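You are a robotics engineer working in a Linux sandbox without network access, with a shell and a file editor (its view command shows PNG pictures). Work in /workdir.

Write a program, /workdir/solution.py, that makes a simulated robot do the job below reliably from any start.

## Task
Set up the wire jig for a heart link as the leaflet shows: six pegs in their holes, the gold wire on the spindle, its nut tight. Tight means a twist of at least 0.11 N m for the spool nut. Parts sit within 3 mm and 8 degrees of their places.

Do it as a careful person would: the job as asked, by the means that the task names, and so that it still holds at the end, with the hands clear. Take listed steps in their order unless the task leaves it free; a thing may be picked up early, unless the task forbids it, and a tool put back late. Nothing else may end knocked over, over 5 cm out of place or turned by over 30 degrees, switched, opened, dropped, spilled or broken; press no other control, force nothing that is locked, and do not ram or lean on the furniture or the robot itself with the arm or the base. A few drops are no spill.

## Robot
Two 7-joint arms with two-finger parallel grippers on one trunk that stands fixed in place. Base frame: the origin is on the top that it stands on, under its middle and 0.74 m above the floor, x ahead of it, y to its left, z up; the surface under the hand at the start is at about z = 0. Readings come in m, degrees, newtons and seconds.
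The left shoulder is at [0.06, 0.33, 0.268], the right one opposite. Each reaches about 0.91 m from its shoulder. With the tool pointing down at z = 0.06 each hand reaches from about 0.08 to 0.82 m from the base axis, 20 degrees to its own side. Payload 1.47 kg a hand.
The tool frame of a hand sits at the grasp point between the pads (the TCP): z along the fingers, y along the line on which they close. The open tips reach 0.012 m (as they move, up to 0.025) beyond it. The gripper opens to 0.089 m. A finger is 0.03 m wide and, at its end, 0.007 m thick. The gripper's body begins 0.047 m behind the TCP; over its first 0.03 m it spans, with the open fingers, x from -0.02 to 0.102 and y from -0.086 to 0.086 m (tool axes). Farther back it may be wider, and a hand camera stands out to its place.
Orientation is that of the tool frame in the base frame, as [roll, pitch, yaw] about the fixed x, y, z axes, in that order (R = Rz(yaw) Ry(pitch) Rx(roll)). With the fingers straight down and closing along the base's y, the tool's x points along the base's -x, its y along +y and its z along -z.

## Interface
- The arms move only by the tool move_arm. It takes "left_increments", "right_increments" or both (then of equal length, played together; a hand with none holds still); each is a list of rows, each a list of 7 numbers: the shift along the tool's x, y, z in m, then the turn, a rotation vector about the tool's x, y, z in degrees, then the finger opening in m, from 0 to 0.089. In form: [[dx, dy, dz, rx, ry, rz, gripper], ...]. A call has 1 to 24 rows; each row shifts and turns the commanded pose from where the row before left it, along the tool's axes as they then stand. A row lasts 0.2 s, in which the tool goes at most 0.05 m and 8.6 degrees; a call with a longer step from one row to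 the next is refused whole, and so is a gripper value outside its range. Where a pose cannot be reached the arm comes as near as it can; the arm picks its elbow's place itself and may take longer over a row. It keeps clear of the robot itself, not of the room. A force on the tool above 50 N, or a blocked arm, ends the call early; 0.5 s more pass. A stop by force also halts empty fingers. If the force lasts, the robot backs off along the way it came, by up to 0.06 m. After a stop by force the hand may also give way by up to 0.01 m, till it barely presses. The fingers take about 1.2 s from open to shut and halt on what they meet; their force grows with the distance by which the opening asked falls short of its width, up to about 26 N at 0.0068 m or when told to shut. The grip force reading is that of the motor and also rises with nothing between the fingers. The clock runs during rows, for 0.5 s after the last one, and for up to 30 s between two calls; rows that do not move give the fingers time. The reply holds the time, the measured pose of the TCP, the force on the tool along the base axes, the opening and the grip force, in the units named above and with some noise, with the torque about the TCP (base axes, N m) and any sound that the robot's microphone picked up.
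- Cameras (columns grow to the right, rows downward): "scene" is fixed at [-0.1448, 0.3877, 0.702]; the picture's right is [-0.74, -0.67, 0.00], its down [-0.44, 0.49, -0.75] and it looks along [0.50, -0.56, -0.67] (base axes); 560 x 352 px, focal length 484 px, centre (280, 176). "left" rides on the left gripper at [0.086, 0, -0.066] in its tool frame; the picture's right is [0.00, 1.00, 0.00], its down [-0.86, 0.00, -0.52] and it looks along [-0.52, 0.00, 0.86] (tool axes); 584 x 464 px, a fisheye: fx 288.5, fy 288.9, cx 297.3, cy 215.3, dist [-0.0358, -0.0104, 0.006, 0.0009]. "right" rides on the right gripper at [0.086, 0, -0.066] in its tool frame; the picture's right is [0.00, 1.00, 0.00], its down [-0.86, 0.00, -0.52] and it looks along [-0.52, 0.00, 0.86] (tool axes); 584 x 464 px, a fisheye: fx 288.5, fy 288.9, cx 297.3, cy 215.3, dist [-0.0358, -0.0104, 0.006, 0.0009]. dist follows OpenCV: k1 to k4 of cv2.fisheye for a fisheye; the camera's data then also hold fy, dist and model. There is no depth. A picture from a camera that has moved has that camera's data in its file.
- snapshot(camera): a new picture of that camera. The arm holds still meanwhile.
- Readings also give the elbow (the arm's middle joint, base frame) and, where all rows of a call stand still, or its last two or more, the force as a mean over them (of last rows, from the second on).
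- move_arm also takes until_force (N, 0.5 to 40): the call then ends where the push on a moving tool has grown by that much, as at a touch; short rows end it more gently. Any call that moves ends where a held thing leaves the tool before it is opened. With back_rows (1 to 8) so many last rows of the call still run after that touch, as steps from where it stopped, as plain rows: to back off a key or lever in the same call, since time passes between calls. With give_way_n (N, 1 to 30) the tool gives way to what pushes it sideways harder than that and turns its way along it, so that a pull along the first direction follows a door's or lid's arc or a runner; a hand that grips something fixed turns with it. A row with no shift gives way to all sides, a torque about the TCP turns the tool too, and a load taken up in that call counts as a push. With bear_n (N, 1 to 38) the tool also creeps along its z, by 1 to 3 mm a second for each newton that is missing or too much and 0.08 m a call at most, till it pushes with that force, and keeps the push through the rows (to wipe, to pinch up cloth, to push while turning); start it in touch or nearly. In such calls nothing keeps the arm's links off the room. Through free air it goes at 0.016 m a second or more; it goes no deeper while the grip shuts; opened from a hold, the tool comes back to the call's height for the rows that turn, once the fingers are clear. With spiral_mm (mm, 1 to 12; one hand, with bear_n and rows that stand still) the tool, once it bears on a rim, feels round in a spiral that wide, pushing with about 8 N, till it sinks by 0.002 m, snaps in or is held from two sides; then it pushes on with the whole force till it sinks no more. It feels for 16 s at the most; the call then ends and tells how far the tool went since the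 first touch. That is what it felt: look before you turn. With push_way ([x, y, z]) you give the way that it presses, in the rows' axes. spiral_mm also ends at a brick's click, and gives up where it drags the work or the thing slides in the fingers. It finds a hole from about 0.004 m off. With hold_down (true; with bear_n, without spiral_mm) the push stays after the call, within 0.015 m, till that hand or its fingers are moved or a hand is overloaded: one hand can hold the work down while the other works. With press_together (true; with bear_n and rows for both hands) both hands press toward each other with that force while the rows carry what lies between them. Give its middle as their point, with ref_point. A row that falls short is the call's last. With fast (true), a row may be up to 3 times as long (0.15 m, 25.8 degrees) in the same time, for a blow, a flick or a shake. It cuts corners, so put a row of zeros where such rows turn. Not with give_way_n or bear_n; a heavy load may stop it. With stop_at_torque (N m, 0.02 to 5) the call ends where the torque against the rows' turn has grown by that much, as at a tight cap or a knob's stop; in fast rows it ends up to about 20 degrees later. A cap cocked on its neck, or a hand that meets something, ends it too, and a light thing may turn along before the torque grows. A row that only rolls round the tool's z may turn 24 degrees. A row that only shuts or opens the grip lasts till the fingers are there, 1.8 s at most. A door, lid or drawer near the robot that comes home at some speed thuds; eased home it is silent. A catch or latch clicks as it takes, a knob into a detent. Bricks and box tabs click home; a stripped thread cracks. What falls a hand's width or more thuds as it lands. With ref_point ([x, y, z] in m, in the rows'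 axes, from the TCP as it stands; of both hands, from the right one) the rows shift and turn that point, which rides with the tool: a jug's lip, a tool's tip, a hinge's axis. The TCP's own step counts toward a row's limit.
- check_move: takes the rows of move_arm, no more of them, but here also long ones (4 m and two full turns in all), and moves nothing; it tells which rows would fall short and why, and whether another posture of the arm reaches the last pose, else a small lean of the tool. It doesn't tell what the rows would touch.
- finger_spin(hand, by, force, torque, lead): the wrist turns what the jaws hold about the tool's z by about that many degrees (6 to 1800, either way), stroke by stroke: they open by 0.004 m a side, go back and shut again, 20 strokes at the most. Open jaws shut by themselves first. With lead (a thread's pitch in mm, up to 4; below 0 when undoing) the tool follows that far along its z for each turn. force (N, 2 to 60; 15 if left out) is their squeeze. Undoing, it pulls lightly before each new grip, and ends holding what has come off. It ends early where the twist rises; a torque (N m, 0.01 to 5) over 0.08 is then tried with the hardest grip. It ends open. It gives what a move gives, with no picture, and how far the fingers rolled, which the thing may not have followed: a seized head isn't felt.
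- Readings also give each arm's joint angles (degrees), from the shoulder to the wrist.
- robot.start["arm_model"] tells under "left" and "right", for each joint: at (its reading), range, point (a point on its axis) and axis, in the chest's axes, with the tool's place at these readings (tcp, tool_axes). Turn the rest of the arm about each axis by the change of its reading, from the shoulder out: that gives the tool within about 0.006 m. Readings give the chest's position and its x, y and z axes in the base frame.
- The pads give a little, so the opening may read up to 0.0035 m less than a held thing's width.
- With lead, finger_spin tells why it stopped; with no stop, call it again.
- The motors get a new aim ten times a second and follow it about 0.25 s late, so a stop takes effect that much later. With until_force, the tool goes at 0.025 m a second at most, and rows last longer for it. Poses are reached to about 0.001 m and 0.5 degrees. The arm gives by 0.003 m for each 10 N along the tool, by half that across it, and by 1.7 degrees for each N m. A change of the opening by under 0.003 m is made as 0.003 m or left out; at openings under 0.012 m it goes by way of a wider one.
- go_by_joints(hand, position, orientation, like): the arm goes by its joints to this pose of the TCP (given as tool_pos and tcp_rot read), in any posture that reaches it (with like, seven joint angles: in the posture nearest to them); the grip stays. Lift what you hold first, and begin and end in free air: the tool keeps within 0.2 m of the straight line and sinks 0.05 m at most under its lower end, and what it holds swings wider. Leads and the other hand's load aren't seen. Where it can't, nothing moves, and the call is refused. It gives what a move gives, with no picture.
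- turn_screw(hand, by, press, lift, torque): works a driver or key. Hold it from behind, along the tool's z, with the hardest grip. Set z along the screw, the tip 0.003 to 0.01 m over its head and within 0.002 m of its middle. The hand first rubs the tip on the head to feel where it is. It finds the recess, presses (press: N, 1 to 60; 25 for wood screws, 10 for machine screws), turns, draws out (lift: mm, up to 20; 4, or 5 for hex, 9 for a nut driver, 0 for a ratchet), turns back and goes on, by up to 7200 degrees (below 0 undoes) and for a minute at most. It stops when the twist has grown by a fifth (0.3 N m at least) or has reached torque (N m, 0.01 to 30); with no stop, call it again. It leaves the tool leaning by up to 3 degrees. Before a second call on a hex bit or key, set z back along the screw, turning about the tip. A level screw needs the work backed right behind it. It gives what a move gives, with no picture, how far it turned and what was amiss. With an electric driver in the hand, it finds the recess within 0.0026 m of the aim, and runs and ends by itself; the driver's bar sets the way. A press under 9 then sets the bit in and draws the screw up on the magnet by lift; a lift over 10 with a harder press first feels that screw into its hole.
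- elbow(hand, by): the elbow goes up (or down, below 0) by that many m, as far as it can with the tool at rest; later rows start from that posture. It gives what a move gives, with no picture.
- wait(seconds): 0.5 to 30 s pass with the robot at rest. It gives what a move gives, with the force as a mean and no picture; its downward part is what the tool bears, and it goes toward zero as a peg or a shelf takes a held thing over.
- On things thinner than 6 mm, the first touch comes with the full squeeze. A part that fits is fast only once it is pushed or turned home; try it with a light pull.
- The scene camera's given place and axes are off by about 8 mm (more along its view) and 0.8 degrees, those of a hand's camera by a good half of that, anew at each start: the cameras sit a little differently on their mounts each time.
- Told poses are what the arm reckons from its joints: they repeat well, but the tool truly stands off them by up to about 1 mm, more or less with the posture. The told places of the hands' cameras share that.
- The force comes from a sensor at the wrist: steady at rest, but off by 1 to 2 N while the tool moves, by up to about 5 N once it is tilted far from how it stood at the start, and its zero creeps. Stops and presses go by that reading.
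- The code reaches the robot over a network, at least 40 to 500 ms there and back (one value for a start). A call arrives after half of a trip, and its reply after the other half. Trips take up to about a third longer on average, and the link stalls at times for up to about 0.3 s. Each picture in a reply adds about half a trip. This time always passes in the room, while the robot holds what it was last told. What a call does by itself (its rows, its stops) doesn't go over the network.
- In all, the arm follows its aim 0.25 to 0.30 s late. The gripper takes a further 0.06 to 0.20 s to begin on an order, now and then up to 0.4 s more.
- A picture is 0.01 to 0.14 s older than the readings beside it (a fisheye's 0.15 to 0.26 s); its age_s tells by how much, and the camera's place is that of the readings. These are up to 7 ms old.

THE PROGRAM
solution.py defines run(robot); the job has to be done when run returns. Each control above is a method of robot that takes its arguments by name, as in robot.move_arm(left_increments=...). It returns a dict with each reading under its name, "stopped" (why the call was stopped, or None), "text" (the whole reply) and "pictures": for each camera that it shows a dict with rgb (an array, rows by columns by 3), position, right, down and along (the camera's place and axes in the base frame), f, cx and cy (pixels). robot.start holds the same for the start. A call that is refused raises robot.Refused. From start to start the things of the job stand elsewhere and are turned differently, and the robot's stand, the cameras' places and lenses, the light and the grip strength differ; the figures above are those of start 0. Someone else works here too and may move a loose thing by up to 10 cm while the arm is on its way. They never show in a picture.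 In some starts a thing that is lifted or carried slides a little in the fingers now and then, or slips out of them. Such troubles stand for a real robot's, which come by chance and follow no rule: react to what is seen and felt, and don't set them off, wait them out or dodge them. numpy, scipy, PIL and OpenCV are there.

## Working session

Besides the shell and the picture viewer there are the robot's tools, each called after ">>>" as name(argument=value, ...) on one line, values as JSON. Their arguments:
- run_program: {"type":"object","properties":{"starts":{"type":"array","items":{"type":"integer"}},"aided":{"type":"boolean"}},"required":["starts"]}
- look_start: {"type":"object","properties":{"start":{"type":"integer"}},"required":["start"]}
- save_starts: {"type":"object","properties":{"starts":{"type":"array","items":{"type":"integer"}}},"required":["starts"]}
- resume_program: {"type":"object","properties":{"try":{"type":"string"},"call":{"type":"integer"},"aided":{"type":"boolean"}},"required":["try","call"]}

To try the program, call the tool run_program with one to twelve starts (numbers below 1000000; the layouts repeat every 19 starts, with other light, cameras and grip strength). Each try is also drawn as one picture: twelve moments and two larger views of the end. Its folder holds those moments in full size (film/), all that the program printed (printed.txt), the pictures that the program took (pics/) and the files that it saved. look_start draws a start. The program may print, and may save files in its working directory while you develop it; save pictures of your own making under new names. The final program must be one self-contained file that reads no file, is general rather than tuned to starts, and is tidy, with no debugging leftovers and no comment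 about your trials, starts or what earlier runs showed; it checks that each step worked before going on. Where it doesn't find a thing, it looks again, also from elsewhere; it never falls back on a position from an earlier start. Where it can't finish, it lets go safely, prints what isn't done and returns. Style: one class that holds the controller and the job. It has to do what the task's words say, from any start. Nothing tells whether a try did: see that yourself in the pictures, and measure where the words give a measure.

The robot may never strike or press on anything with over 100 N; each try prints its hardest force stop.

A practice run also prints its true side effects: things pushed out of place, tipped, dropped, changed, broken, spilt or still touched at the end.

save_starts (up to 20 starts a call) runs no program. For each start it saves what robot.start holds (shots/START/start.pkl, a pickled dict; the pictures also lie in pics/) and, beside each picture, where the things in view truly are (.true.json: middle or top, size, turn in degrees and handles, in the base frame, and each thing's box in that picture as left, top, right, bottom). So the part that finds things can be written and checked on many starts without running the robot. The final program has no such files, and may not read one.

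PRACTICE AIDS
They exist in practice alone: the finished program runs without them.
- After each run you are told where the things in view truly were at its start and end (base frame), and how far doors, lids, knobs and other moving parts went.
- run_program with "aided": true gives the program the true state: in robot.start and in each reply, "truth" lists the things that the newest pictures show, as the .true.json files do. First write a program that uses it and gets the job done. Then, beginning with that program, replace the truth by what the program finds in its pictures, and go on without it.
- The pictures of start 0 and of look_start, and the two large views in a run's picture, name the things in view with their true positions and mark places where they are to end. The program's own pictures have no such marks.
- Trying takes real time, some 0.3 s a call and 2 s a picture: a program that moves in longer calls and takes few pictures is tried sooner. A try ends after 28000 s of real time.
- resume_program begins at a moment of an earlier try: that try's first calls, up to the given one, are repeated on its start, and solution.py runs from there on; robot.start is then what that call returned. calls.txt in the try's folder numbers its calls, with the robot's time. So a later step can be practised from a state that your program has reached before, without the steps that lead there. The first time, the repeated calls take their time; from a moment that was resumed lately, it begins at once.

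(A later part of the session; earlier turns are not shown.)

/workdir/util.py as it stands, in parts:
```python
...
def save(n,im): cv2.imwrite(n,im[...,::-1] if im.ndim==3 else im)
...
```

View /workdir/a.png

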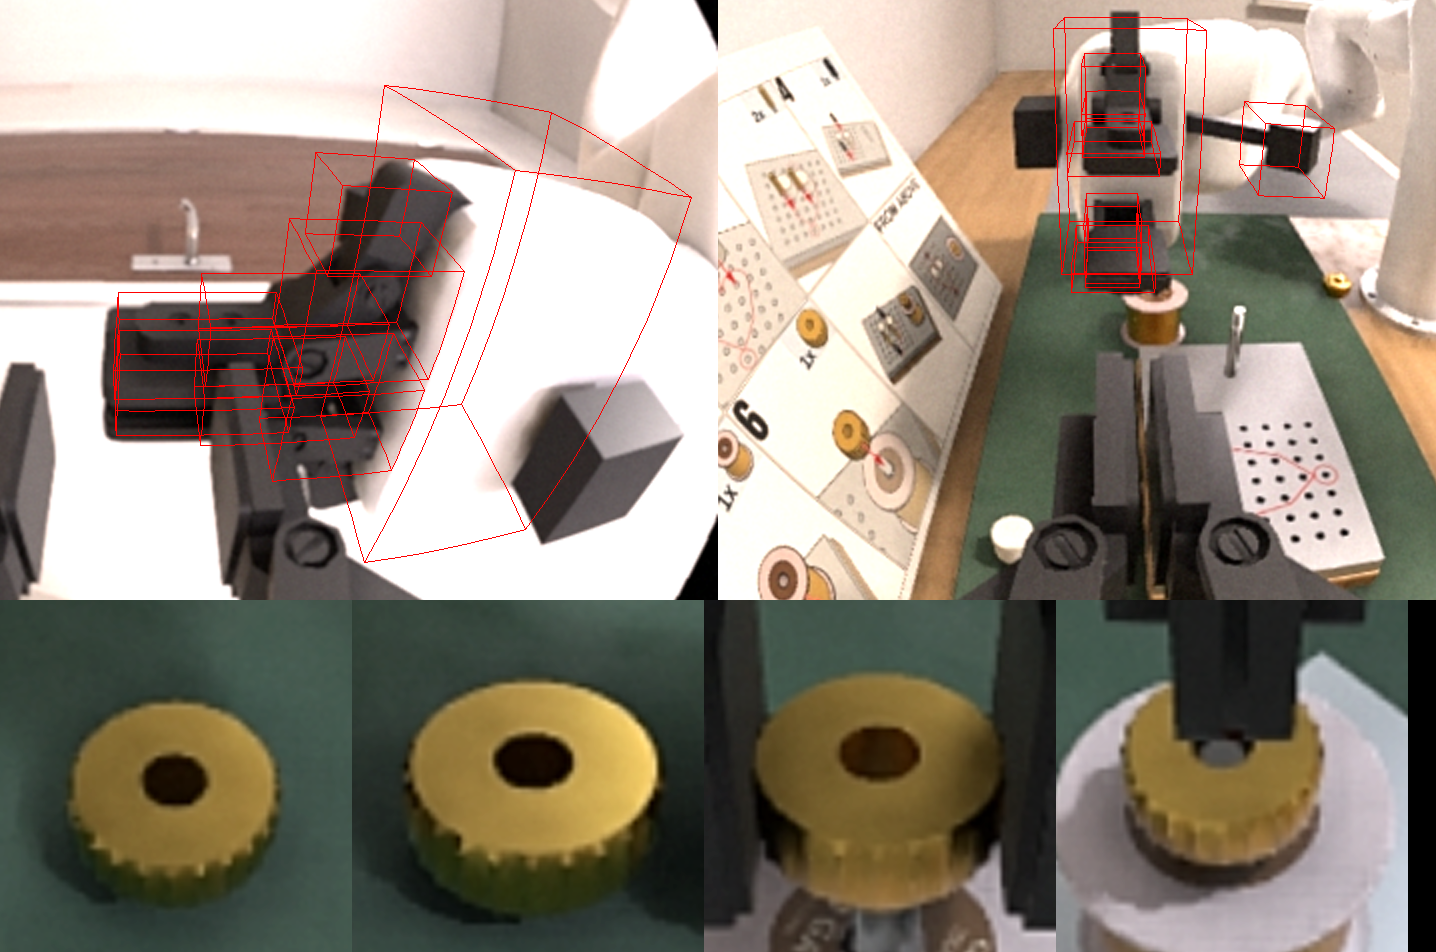

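```bash
mkdir -p /workdir/src; cd /workdir; cat > src/p0.py <<'E'
import itertools

import cv2
import numpy as np
from scipy.optimize import least_squares
from scipy.spatial.transform import Rotation

UP = np.array([0.0, 0.0, 1.0])
SIDE = {"left": 1, "right": -1}
MAT, PLATE = 0.009, 0.037
PITCH = 0.014
HOLES = PITCH * np.array([(i, j, 0) for i in range(-3, 4) for j in range(-3, 4)])
PLATE_BOX = np.array([(-0.060, -0.127), (0.060, 0.063)])


def unit(v):
    return v / (np.linalg.norm(v, axis=-1, keepdims=True) + 1e-12)


def turn(axis, degrees):
    return Rotation.from_rotvec(np.multiply(axis, degrees), degrees=True).as_matrix()


def pointing_down(yaw, lean=0.0):
    return turn(UP, yaw) @ turn([0, 1, 0], lean) @ np.diag([-1.0, 1.0, -1.0])


def placed(pose, points):
    return pose[:3] + np.asarray(points) @ turn(UP, pose[3]).T


def tip_reach(gap):
    return np.sqrt(0.055 ** 2 - (gap / 2 - 0.009) ** 2) - 0.030


def gripper_boxes(gap):
    half, tip = gap / 2, tip_reach(gap)
    boxes = [[(-0.025, -0.062, -0.085), (0.04, 0.062, -0.047)],
             [(-0.052, -0.062, -0.30), (0.045, 0.062, -0.075)],
             [(0.04, -0.018, -0.11), (0.105, 0.018, -0.05)]]
    for x, y, behind, ahead in ((0.015, 0.008, 0.04, 0.0), (0.011, 0.016, 0.06, 0.016), (0.012, 0.042, 0.075, 0.04)):
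        boxes.append([(-x, half, tip - behind), (x, half + y, tip - ahead)])
        boxes.append([(-x, -half - y, tip - behind), (x, -half, tip - ahead)])
    return np.array(boxes)


def corners(boxes):
    return np.array([list(itertools.product(*box.T)) for box in boxes])


def project(view, points):
    ray = (points - view["eye"]) @ view["axes"]
    radius = np.hypot(ray[..., 0], ray[..., 1]) + 1e-12
    angle = np.arctan2(radius, ray[..., 2])
    scale = angle * np.polyval(np.r_[view["dist"][::-1], 1.0], angle ** 2) / radius
    return ray[..., :2] * scale[..., None] * (view["f"], view["fy"]) + (view["cx"], view["cy"])


def sample(image, pixels):
    flat = np.asarray(pixels, np.float32).reshape(-1, 2)
    rows = np.resize(flat, (len(flat) // 256 + 1, 256, 2))
    values = cv2.remap(image, rows, None, cv2.INTER_LINEAR)
    return values.reshape((-1,) + image.shape[2:])[:len(flat)].reshape(np.shape(pixels)[:-1] + image.shape[2:])


def mounted(view, mount):
    return dict(view, eye=view["tool"] + view["tool_axes"] @ mount[:3],
                axes=view["tool_axes"] @ Rotation.from_rotvec(mount[3:6]).as_matrix())


def open_field(view):
    mask = np.zeros(view["rgb"].shape[:2], np.uint8)
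    cv2.circle(mask, (int(view["cx"]), int(view["cy"])), 280, 1, -1)
    for box in corners(gripper_boxes(view["gap"])[[0, 3, 4, 5, 6, 7, 8]]):
        points = ((box[:, None] + box) / 2).reshape(-1, 3)
        pixels = project(view, view["tool"] + points @ view["tool_axes"].T)
        cv2.fillConvexPoly(mask, cv2.convexHull(pixels.astype(np.int32)), 0)
    return mask.astype(np.float32)


def lattice(xs, ys, z):
    return np.stack(np.meshgrid(xs, ys, [z], indexing="ij"), -1)[:, :, 0]


def spots(view, points):
    """How much each of these points of the plate looks like a hole: dark, in a bright ring."""
    ring = 0.005 * np.array([turn(UP, a)[0] for a in range(0, 360, 60)])
    red = view["colour"][..., 0]
    around = np.min([sample(red, project(view, points + r)) for r in ring], axis=0)
    return np.clip((around - sample(red, project(view, points))) / (around + 10) * 2.5 - 0.25, 0, 1)


def spot_jig(view):
    step, origin = 0.002, view["eye"][:2] - 0.26
    points = lattice(*(origin[:, None] + step * np.arange(260)), PLATE)
    seen = sample(view["open"], project(view, points))
    holes = cv2.dilate((spots(view, points) * seen).astype(np.float32), np.ones((2, 2)))
    holes = cv2.GaussianBlur(holes, (0, 0), 0.6)
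    best = (0,)
    for yaw in range(0, 90, 2):
        votes = holes
        for way in turn(UP, yaw).T[:2, :2] * PITCH / step:
            votes = sum(cv2.warpAffine(votes, np.array([[1, 0, k * way[1]], [0, 1, k * way[0]]]), (260, 260))
                        for k in range(-3, 4))
        peak = np.unravel_index(votes.argmax(), votes.shape)
        best = max(best, (votes[peak], yaw, peak))
    if best[0] < 8:
        return None
    rough = np.r_[points[best[2]] - (step / 2, step / 2, 0), best[1]]
    rough, _ = fit_jig(view, rough)
    (x0, y0), (x1, y1) = PLATE_BOX
    ends = np.array([(x0, y0, 0), (x1, y0, 0), (x1, y1, 0), (x0, y1, 0)])
    rim = np.linspace(ends, np.roll(ends, -1, 0), 14)[1:-1]
    outward = np.cross(unit(np.roll(ends, -1, 0) - ends), UP) * 0.004

    def merit(pose):
        inner, outer = (project(view, placed(pose, rim + s * outward)) for s in (-1, 1))
        shown = sample(view["open"], inner) * sample(view["open"], outer)
        a, b = sample(view["colour"], inner), sample(view["colour"], outer)
        contrast = np.clip(4 * np.abs(a - b).max(-1) / (a.mean(-1) + 10), 0, 1)
        grid = placed(pose, HOLES)
        return (((contrast - 0.5) * shown).sum()
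                + ((spots(view, grid) - 0.3) * sample(view["open"], project(view, grid))).sum())

    options = [np.r_[placed(rough, (i * PITCH, j * PITCH, 0)), rough[3] + quarter]
               for i in range(-2, 3) for j in range(-2, 3) for quarter in (0, 90, -180, -90)]
    pose = max(options, key=merit)
    pose, count = fit_jig(view, pose)
    return (pose, merit(pose)) if count >= 12 else None


def hole_pixels(view, pose):
    steps = np.arange(-18, 19) / 3000
    offsets = lattice(steps, steps, 0.0).reshape(-1, 3)
    radius = np.linalg.norm(offsets, axis=1)
    middles = placed(pose, HOLES)
    for window in (0.006, 0.006, 0.004, 0.004):
        patch = sample(view["colour"][..., 0], project(view, middles[:, None] + offsets))
        ring = patch[:, (radius > 0.0042) & (radius < 0.006)]
        level = np.median(ring, axis=1) + 1
        dark = np.clip((0.9 - patch / level[:, None]) / 0.4, 0, 1) * (radius < window)
        middles = middles + dark @ offsets / (dark.sum(1, keepdims=True) + 1e-6)
    width = 2 * np.sqrt(dark.sum(1) / np.pi) / 3000
    pixels = project(view, middles)
    clean = (abs(width - 0.0053) < 0.0012) & (ring.std(1) < 0.15 * level) & (sample(view["open"], pixels) > 0.9)
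    return pixels, clean


def fit_jig(view, pose):
    for _ in range(2):
        pixels, clean = hole_pixels(view, pose)
        if clean.sum() < 6:
            return pose, 0
        fit = least_squares(lambda x: (project(view, placed(x, HOLES)) - pixels)[clean].ravel(), pose,
                            loss="cauchy", f_scale=0.5, x_scale=[1e-3, 1e-3, 1e-3, 1])
        pose = fit.x
    return pose, int((np.hypot(*fit.fun.reshape(-1, 2).T) < 0.7).sum())


def prepared(picture, tool, tool_axes, gap, mount):
    view = mounted(dict(picture, tool=tool, tool_axes=tool_axes, gap=gap), mount)
    view["colour"] = cv2.GaussianBlur(picture["rgb"].astype(np.float32), (0, 0), 0.6)
    view["open"] = open_field(view)
    return view
E
cat > t_jig.py <<'E'
import sys,pickle,json,time; sys.path.insert(0,'src')
from p0 import *
from util import save,grid
np.set_printoptions(precision=4,suppress=True)
ims=[]
for i in range(19):
    s=pickle.load(open(f'shots/{i}/start.pkl','rb'))
    T=[t for t in json.load(open(f'shots/{i}/pics/000_scene.true.json'))['things'] if t['name']=='wire jig'][0]['centre']
    for h in ('left','right'):
        c=s['pictures'][h];p=np.array(s[h+'_tool_pos']);R=Rotation.from_euler('xyz',s[h+'_tcp_rot'],degrees=True).as_matrix()
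        m=np.r_[R.T@(c['position']-p),Rotation.from_matrix(R.T@np.c_[c['right'],c['down'],c['along']]).as_rotvec()]
        v=prepared(c,p,R,.089,m);t=time.time();r=spot_jig(v)
        print(i,h,None if r is None else (r[0]-[T[0],T[1]+.032,.037,0],round(r[1],1)),np.round(np.array(T[:2])-v['eye'][:2],2),round(time.time()-t,2))
    if i<12: ims.append((v['rgb']*(0.4+0.6*v['open'][...,None])).astype(np.uint8)[::-1,::-1])
save('a.png',grid(ims,4)[::1,::1])
E
python3 t_jig.py
```

```text
0 left (array([ 0.0031,  0.0066, -0.0007,  0.219 ]), np.float32(57.7)) [ 0.   -0.26] 0.81
0 right (array([ 0.0046, -0.0025, -0.0032, -0.4042]), np.float32(56.0)) [0.02 0.03] 0.83
1 left (array([ 0.001 , -0.0084, -0.002 ,  0.1319]), np.float32(37.3)) [-0.   -0.26] 0.77
1 right (array([-0.0011, -0.0011, -0.0002,  0.2057]), np.float32(57.7)) [0.07 0.1 ] 0.78
2 left (array([-0.0009, -0.0035, -0.002 ,  0.2587]), np.float32(53.9)) [ 0.04 -0.21] 0.77
2 right (array([-0.01  ,  0.0016,  0.0066, -0.019 ]), np.float32(56.7)) [0.03 0.11] 0.78
3 left None [-0.15 -0.41] 0.38
3 right None [-0.11  0.06] 0.38
4 left None [ 0.05 -0.38] 0.36
4 right (array([-0.0051,  0.0007,  0.0057, -0.0068]), np.float32(22.3)) [-0.09  0.07] 0.77
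5 left None [ 0.01 -0.29] 0.71
5 right (array([-0.0022,  0.0012, -0.0027,  0.3684]), np.float32(58.1)) [0.05 0.06] 0.76
6 left (array([-0.0039,  0.0029,  0.0048,  0.0371]), np.float32(57.2)) [ 0.06 -0.27] 0.77
6 right (array([-0.004 , -0.0048, -0.002 ,  0.2051]), np.float32(21.2)) [-0.08  0.05] 0.75
7 left None [-0.06 -0.39] 0.37
7 right None [-0.09 -0.01] 0.81
8 left (array([-0.0072,  0.002 ,  0.011 ,  0.2979]), np.float32(43.4)) [ 0.03 -0.31] 0.82
8 right (array([-0.0025, -0.0053,  0.0038, -0.1163]), np.float32(57.8)) [0.01 0.03] 0.71
9 left None [ 0.01 -0.42] 0.26
9 right (array([-0.0085,  0.0019,  0.0078, -0.3431]), np.float32(48.1)) [-0.04  0.1 ] 0.49
10 left None [-0.05 -0.44] 0.2
10 right (array([ 0.0089, -0.002 , -0.006 , -0.5496]), np.float32(32.5)) [-0.09  0.06] 0.48
11 left (array([ 0.0004,  0.0016,  0.0008, -0.3765]), np.float32(55.2)) [-0.01 -0.26] 0.49
11 right (array([-0.0007, -0.0025, -0.0035, -0.345 ]), np.float32(54.0)) [0.   0.12] 0.49
12 left (array([-0.0109, -0.0011,  0.0044,  0.3837]), np.float32(46.3)) [-0.03 -0.31] 0.48
12 right (array([ 0.0075, -0.002 , -0.0081, -0.0832]), np.float32(33.8)) [-0.07  0.06] 0.49
13 left (array([ 0.0042, -0.0035, -0.0005,  0.1219]), np.float32(54.1)) [-0.02 -0.28] 0.53
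13 right (array([ 0.004 , -0.0002, -0.0072,  0.0234]), np.float32(21.9)) [-0.09  0.02] 0.52
14 left (array([ 0.0053, -0.0019, -0.0044,  0.0369]), np.float32(55.0)) [ 0.06 -0.22] 0.7
14 right (array([-0.0063, -0.0063, -0.004 ,  0.266 ]), np.float32(56.8)) [0.05 0.03] 0.48
15 left (array([-0.0045, -0.0031,  0.0012,  0.2511]), np.float32(34.0)) [-0.06 -0.25] 0.5
15 right (array([-0.0077, -0.0039,  0.0087, -0.4197]), np.float32(57.5)) [0.02 0.1 ] 0.47
16 left None [-0.03 -0.38] 0.19
16 right (array([ 0.0063, -0.0026, -0.0055, -0.1937]), np.float32(58.2)) [-0.01  0.06] 0.49
17 left (array([-0.0072,  0.0009,  0.0014,  0.4775]), np.float32(58.2)) [ 0.05 -0.18] 0.7
17 right (array([-0.0013,  0.0021,  0.0038,  0.1013]), np.float32(48.6)) [0.08 0.11] 0.54
18 left (array([-0.0042,  0.0023,  0.0044, -0.3089]), np.float32(57.0)) [ 0.05 -0.25] 0.49
18 right (array([-0.0037, -0.0026,  0.0054,  0.293 ]), np.float32(55.7)) [0.08 0.07] 0.53
```

```bash
cd /workdir; ls -la . src runs shots | head -100; cat src/p0.py
```

```text
.:
total 10796
drwxr-xr-x  7 agent agent    4096 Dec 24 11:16 .
drwxr-xr-x 22 root  root     4096 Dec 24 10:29 ..
-rw-r--r--  1 agent agent 4043298 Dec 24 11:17 a.png
-rw-r--r--  1 agent agent 1383921 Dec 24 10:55 b.png
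-rw-r--r--  1 agent agent    1971 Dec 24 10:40 base0.py
-rw-r--r--  1 agent agent    6617 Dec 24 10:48 base1.py
-rw-r--r--  1 agent agent    2542 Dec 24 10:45 caltest.py
-rw-r--r--  1 agent agent    2930 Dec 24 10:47 fittest.py
drwxr-xr-x  2 agent agent    4096 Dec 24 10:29 pics
drwxr-xr-x  8 agent agent    4096 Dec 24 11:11 runs
-rw-r--r--  1 agent agent     717 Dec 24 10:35 sheet.py
-rw-r--r--  1 agent agent 2764612 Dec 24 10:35 sheet0.png
-rw-r--r--  1 agent agent 2777397 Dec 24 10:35 sheet1.png
drwxr-xr-x 21 agent agent    4096 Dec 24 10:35 shots
-rw-r--r--  1 agent agent    8740 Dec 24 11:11 solution.py
drwxr-xr-x  2 agent agent    4096 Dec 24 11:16 src
drwxr-xr-x  3 agent agent    4096 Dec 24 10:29 start0
-rw-r--r--  1 agent agent     961 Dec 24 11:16 t_jig.py
-rw-r--r--  1 agent agent    1587 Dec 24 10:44 util.py
-rw-r--r--  1 agent agent     590 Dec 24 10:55 vu.py

runs:
total 32
drwxr-xr-x 8 agent agent 4096 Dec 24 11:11 .
drwxr-xr-x 7 agent agent 4096 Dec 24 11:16 ..
drwxr-xr-x 3 agent agent 4096 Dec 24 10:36 002_start13
drwxr-xr-x 4 agent agent 4096 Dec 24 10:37 003_start13
drwxr-xr-x 4 agent agent 4096 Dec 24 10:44 004_start8
drwxr-xr-x 4 agent agent 4096 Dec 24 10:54 005_start13
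drwxr-xr-x 4 agent agent 4096 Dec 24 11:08 006_start13
drwxr-xr-x 4 agent agent 4096 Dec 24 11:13 007_start0

shots:
total 84
drwxr-xr-x 21 agent agent 4096 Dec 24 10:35 .
drwxr-xr-x  7 agent agent 4096 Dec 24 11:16 ..
drwxr-xr-x  3 agent agent 4096 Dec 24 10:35 0
drwxr-xr-x  3 agent agent 4096 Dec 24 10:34 1
drwxr-xr-x  3 agent agent 4096 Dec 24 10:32 10
drwxr-xr-x  3 agent agent 4096 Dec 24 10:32 11
drwxr-xr-x  3 agent agent 4096 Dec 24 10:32 12
drwxr-xr-x  3 agent agent 4096 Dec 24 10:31 13
drwxr-xr-x  3 agent agent 4096 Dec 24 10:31 14
drwxr-xr-x  3 agent agent 4096 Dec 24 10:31 15
drwxr-xr-x  3 agent agent 4096 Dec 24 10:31 16
drwxr-xr-x  3 agent agent 4096 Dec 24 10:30 17
drwxr-xr-x  3 agent agent 4096 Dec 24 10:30 18
drwxr-xr-x  3 agent agent 4096 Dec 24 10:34 2
drwxr-xr-x  3 agent agent 4096 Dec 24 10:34 3
drwxr-xr-x  3 agent agent 4096 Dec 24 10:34 4
drwxr-xr-x  3 agent agent 4096 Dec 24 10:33 5
drwxr-xr-x  3 agent agent 4096 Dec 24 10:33 6
drwxr-xr-x  3 agent agent 4096 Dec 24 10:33 7
drwxr-xr-x  3 agent agent 4096 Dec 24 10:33 8
drwxr-xr-x  3 agent agent 4096 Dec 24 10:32 9

src:
total 16
drwxr-xr-x 2 agent agent 4096 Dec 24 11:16 .
drwxr-xr-x 7 agent agent 4096 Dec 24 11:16 ..
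-rw-r--r-- 1 agent agent 6856 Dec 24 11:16 p0.py
import itertools

import cv2
import numpy as np
from scipy.optimize import least_squares
from scipy.spatial.transform import Rotation

UP = np.array([0.0, 0.0, 1.0])
SIDE = {"left": 1, "right": -1}
MAT, PLATE = 0.009, 0.037
PITCH = 0.014
HOLES = PITCH * np.array([(i, j, 0) for i in range(-3, 4) for j in range(-3, 4)])
PLATE_BOX = np.array([(-0.060, -0.127), (0.060, 0.063)])


def unit(v):
    return v / (np.linalg.norm(v, axis=-1, keepdims=True) + 1e-12)


def turn(axis, degrees):
    return Rotation.from_rotvec(np.multiply(axis, degrees), degrees=True).as_matrix()


def pointing_down(yaw, lean=0.0):
    return turn(UP, yaw) @ turn([0, 1, 0], lean) @ np.diag([-1.0, 1.0, -1.0])


def placed(pose, points):
    return pose[:3] + np.asarray(points) @ turn(UP, pose[3]).T


def tip_reach(gap):
    return np.sqrt(0.055 ** 2 - (gap / 2 - 0.009) ** 2) - 0.030


def gripper_boxes(gap):
    half, tip = gap / 2, tip_reach(gap)
    boxes = [[(-0.025, -0.062, -0.085), (0.04, 0.062, -0.047)],
             [(-0.052, -0.062, -0.30), (0.045, 0.062, -0.075)],
             [(0.04, -0.018, -0.11), (0.105, 0.018, -0.05)]]
    for x, y, behind, ahead in ((0.015, 0.008, 0.04, 0.0), (0.011, 0.016, 0.06, 0.016), (0.012, 0.042, 0.075, 0.04)):
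        boxes.append([(-x, half, tip - behind), (x, half + y, tip - ahead)])
        boxes.append([(-x, -half - y, tip - behind), (x, -half, tip - ahead)])
    return np.array(boxes)


def corners(boxes):
    return np.array([list(itertools.product(*box.T)) for box in boxes])


def project(view, points):
    ray = (points - view["eye"]) @ view["axes"]
    radius = np.hypot(ray[..., 0], ray[..., 1]) + 1e-12
    angle = np.arctan2(radius, ray[..., 2])
    scale = angle * np.polyval(np.r_[view["dist"][::-1], 1.0], angle ** 2) / radius
    return ray[..., :2] * scale[..., None] * (view["f"], view["fy"]) + (view["cx"], view["cy"])


def sample(image, pixels):
    flat = np.asarray(pixels, np.float32).reshape(-1, 2)
    rows = np.resize(flat, (len(flat) // 256 + 1, 256, 2))
    values = cv2.remap(image, rows, None, cv2.INTER_LINEAR)
    return values.reshape((-1,) + image.shape[2:])[:len(flat)].reshape(np.shape(pixels)[:-1] + image.shape[2:])


def mounted(view, mount):
    return dict(view, eye=view["tool"] + view["tool_axes"] @ mount[:3],
                axes=view["tool_axes"] @ Rotation.from_rotvec(mount[3:6]).as_matrix())


def open_field(view):
    mask = np.zeros(view["rgb"].shape[:2], np.uint8)
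    cv2.circle(mask, (int(view["cx"]), int(view["cy"])), 280, 1, -1)
    for box in corners(gripper_boxes(view["gap"])[[0, 3, 4, 5, 6, 7, 8]]):
        points = ((box[:, None] + box) / 2).reshape(-1, 3)
        pixels = project(view, view["tool"] + points @ view["tool_axes"].T)
        cv2.fillConvexPoly(mask, cv2.convexHull(pixels.astype(np.int32)), 0)
    return mask.astype(np.float32)


def lattice(xs, ys, z):
    return np.stack(np.meshgrid(xs, ys, [z], indexing="ij"), -1)[:, :, 0]


def spots(view, points):
    """How much each of these points of the plate looks like a hole: dark, in a bright ring."""
    ring = 0.005 * np.array([turn(UP, a)[0] for a in range(0, 360, 60)])
    red = view["colour"][..., 0]
    around = np.min([sample(red, project(view, points + r)) for r in ring], axis=0)
    return np.clip((around - sample(red, project(view, points))) / (around + 10) * 2.5 - 0.25, 0, 1)


def spot_jig(view):
    step, origin = 0.002, view["eye"][:2] - 0.26
    points = lattice(*(origin[:, None] + step * np.arange(260)), PLATE)
    seen = sample(view["open"], project(view, points))
    holes = cv2.dilate((spots(view, points) * seen).astype(np.float32), np.ones((2, 2)))
    holes = cv2.GaussianBlur(holes, (0, 0), 0.6)
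    best = (0,)
    for yaw in range(0, 90, 2):
        votes = holes
        for way in turn(UP, yaw).T[:2, :2] * PITCH / step:
            votes = sum(cv2.warpAffine(votes, np.array([[1, 0, k * way[1]], [0, 1, k * way[0]]]), (260, 260))
                        for k in range(-3, 4))
        peak = np.unravel_index(votes.argmax(), votes.shape)
        best = max(best, (votes[peak], yaw, peak))
    if best[0] < 8:
        return None
    rough = np.r_[points[best[2]] - (step / 2, step / 2, 0), best[1]]
    rough, _ = fit_jig(view, rough)
    (x0, y0), (x1, y1) = PLATE_BOX
    ends = np.array([(x0, y0, 0), (x1, y0, 0), (x1, y1, 0), (x0, y1, 0)])
    rim = np.linspace(ends, np.roll(ends, -1, 0), 14)[1:-1]
    outward = np.cross(unit(np.roll(ends, -1, 0) - ends), UP) * 0.004

    def merit(pose):
        inner, outer = (project(view, placed(pose, rim + s * outward)) for s in (-1, 1))
        shown = sample(view["open"], inner) * sample(view["open"], outer)
        a, b = sample(view["colour"], inner), sample(view["colour"], outer)
        contrast = np.clip(4 * np.abs(a - b).max(-1) / (a.mean(-1) + 10), 0, 1)
        grid = placed(pose, HOLES)
        return (((contrast - 0.5) * shown).sum()
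                + ((spots(view, grid) - 0.3) * sample(view["open"], project(view, grid))).sum())

    options = [np.r_[placed(rough, (i * PITCH, j * PITCH, 0)), rough[3] + quarter]
               for i in range(-2, 3) for j in range(-2, 3) for quarter in (0, 90, -180, -90)]
    pose = max(options, key=merit)
    pose, count = fit_jig(view, pose)
    return (pose, merit(pose)) if count >= 12 else None


def hole_pixels(view, pose):
    steps = np.arange(-18, 19) / 3000
    offsets = lattice(steps, steps, 0.0).reshape(-1, 3)
    radius = np.linalg.norm(offsets, axis=1)
    middles = placed(pose, HOLES)
    for window in (0.006, 0.006, 0.004, 0.004):
        patch = sample(view["colour"][..., 0], project(view, middles[:, None] + offsets))
        ring = patch[:, (radius > 0.0042) & (radius < 0.006)]
        level = np.median(ring, axis=1) + 1
        dark = np.clip((0.9 - patch / level[:, None]) / 0.4, 0, 1) * (radius < window)
        middles = middles + dark @ offsets / (dark.sum(1, keepdims=True) + 1e-6)
    width = 2 * np.sqrt(dark.sum(1) / np.pi) / 3000
    pixels = project(view, middles)
    clean = (abs(width - 0.0053) < 0.0012) & (ring.std(1) < 0.15 * level) & (sample(view["open"], pixels) > 0.9)
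    return pixels, clean


def fit_jig(view, pose):
    for _ in range(2):
        pixels, clean = hole_pixels(view, pose)
        if clean.sum() < 6:
            return pose, 0
        fit = least_squares(lambda x: (project(view, placed(x, HOLES)) - pixels)[clean].ravel(), pose,
                            loss="cauchy", f_scale=0.5, x_scale=[1e-3, 1e-3, 1e-3, 1])
        pose = fit.x
    return pose, int((np.hypot(*fit.fun.reshape(-1, 2).T) < 0.7).sum())


def prepared(picture, tool, tool_axes, gap, mount):
    view = mounted(dict(picture, tool=tool, tool_axes=tool_axes, gap=gap), mount)
    view["colour"] = cv2.GaussianBlur(picture["rgb"].astype(np.float32), (0, 0), 0.6)
    view["open"] = open_field(view)
    return view
```

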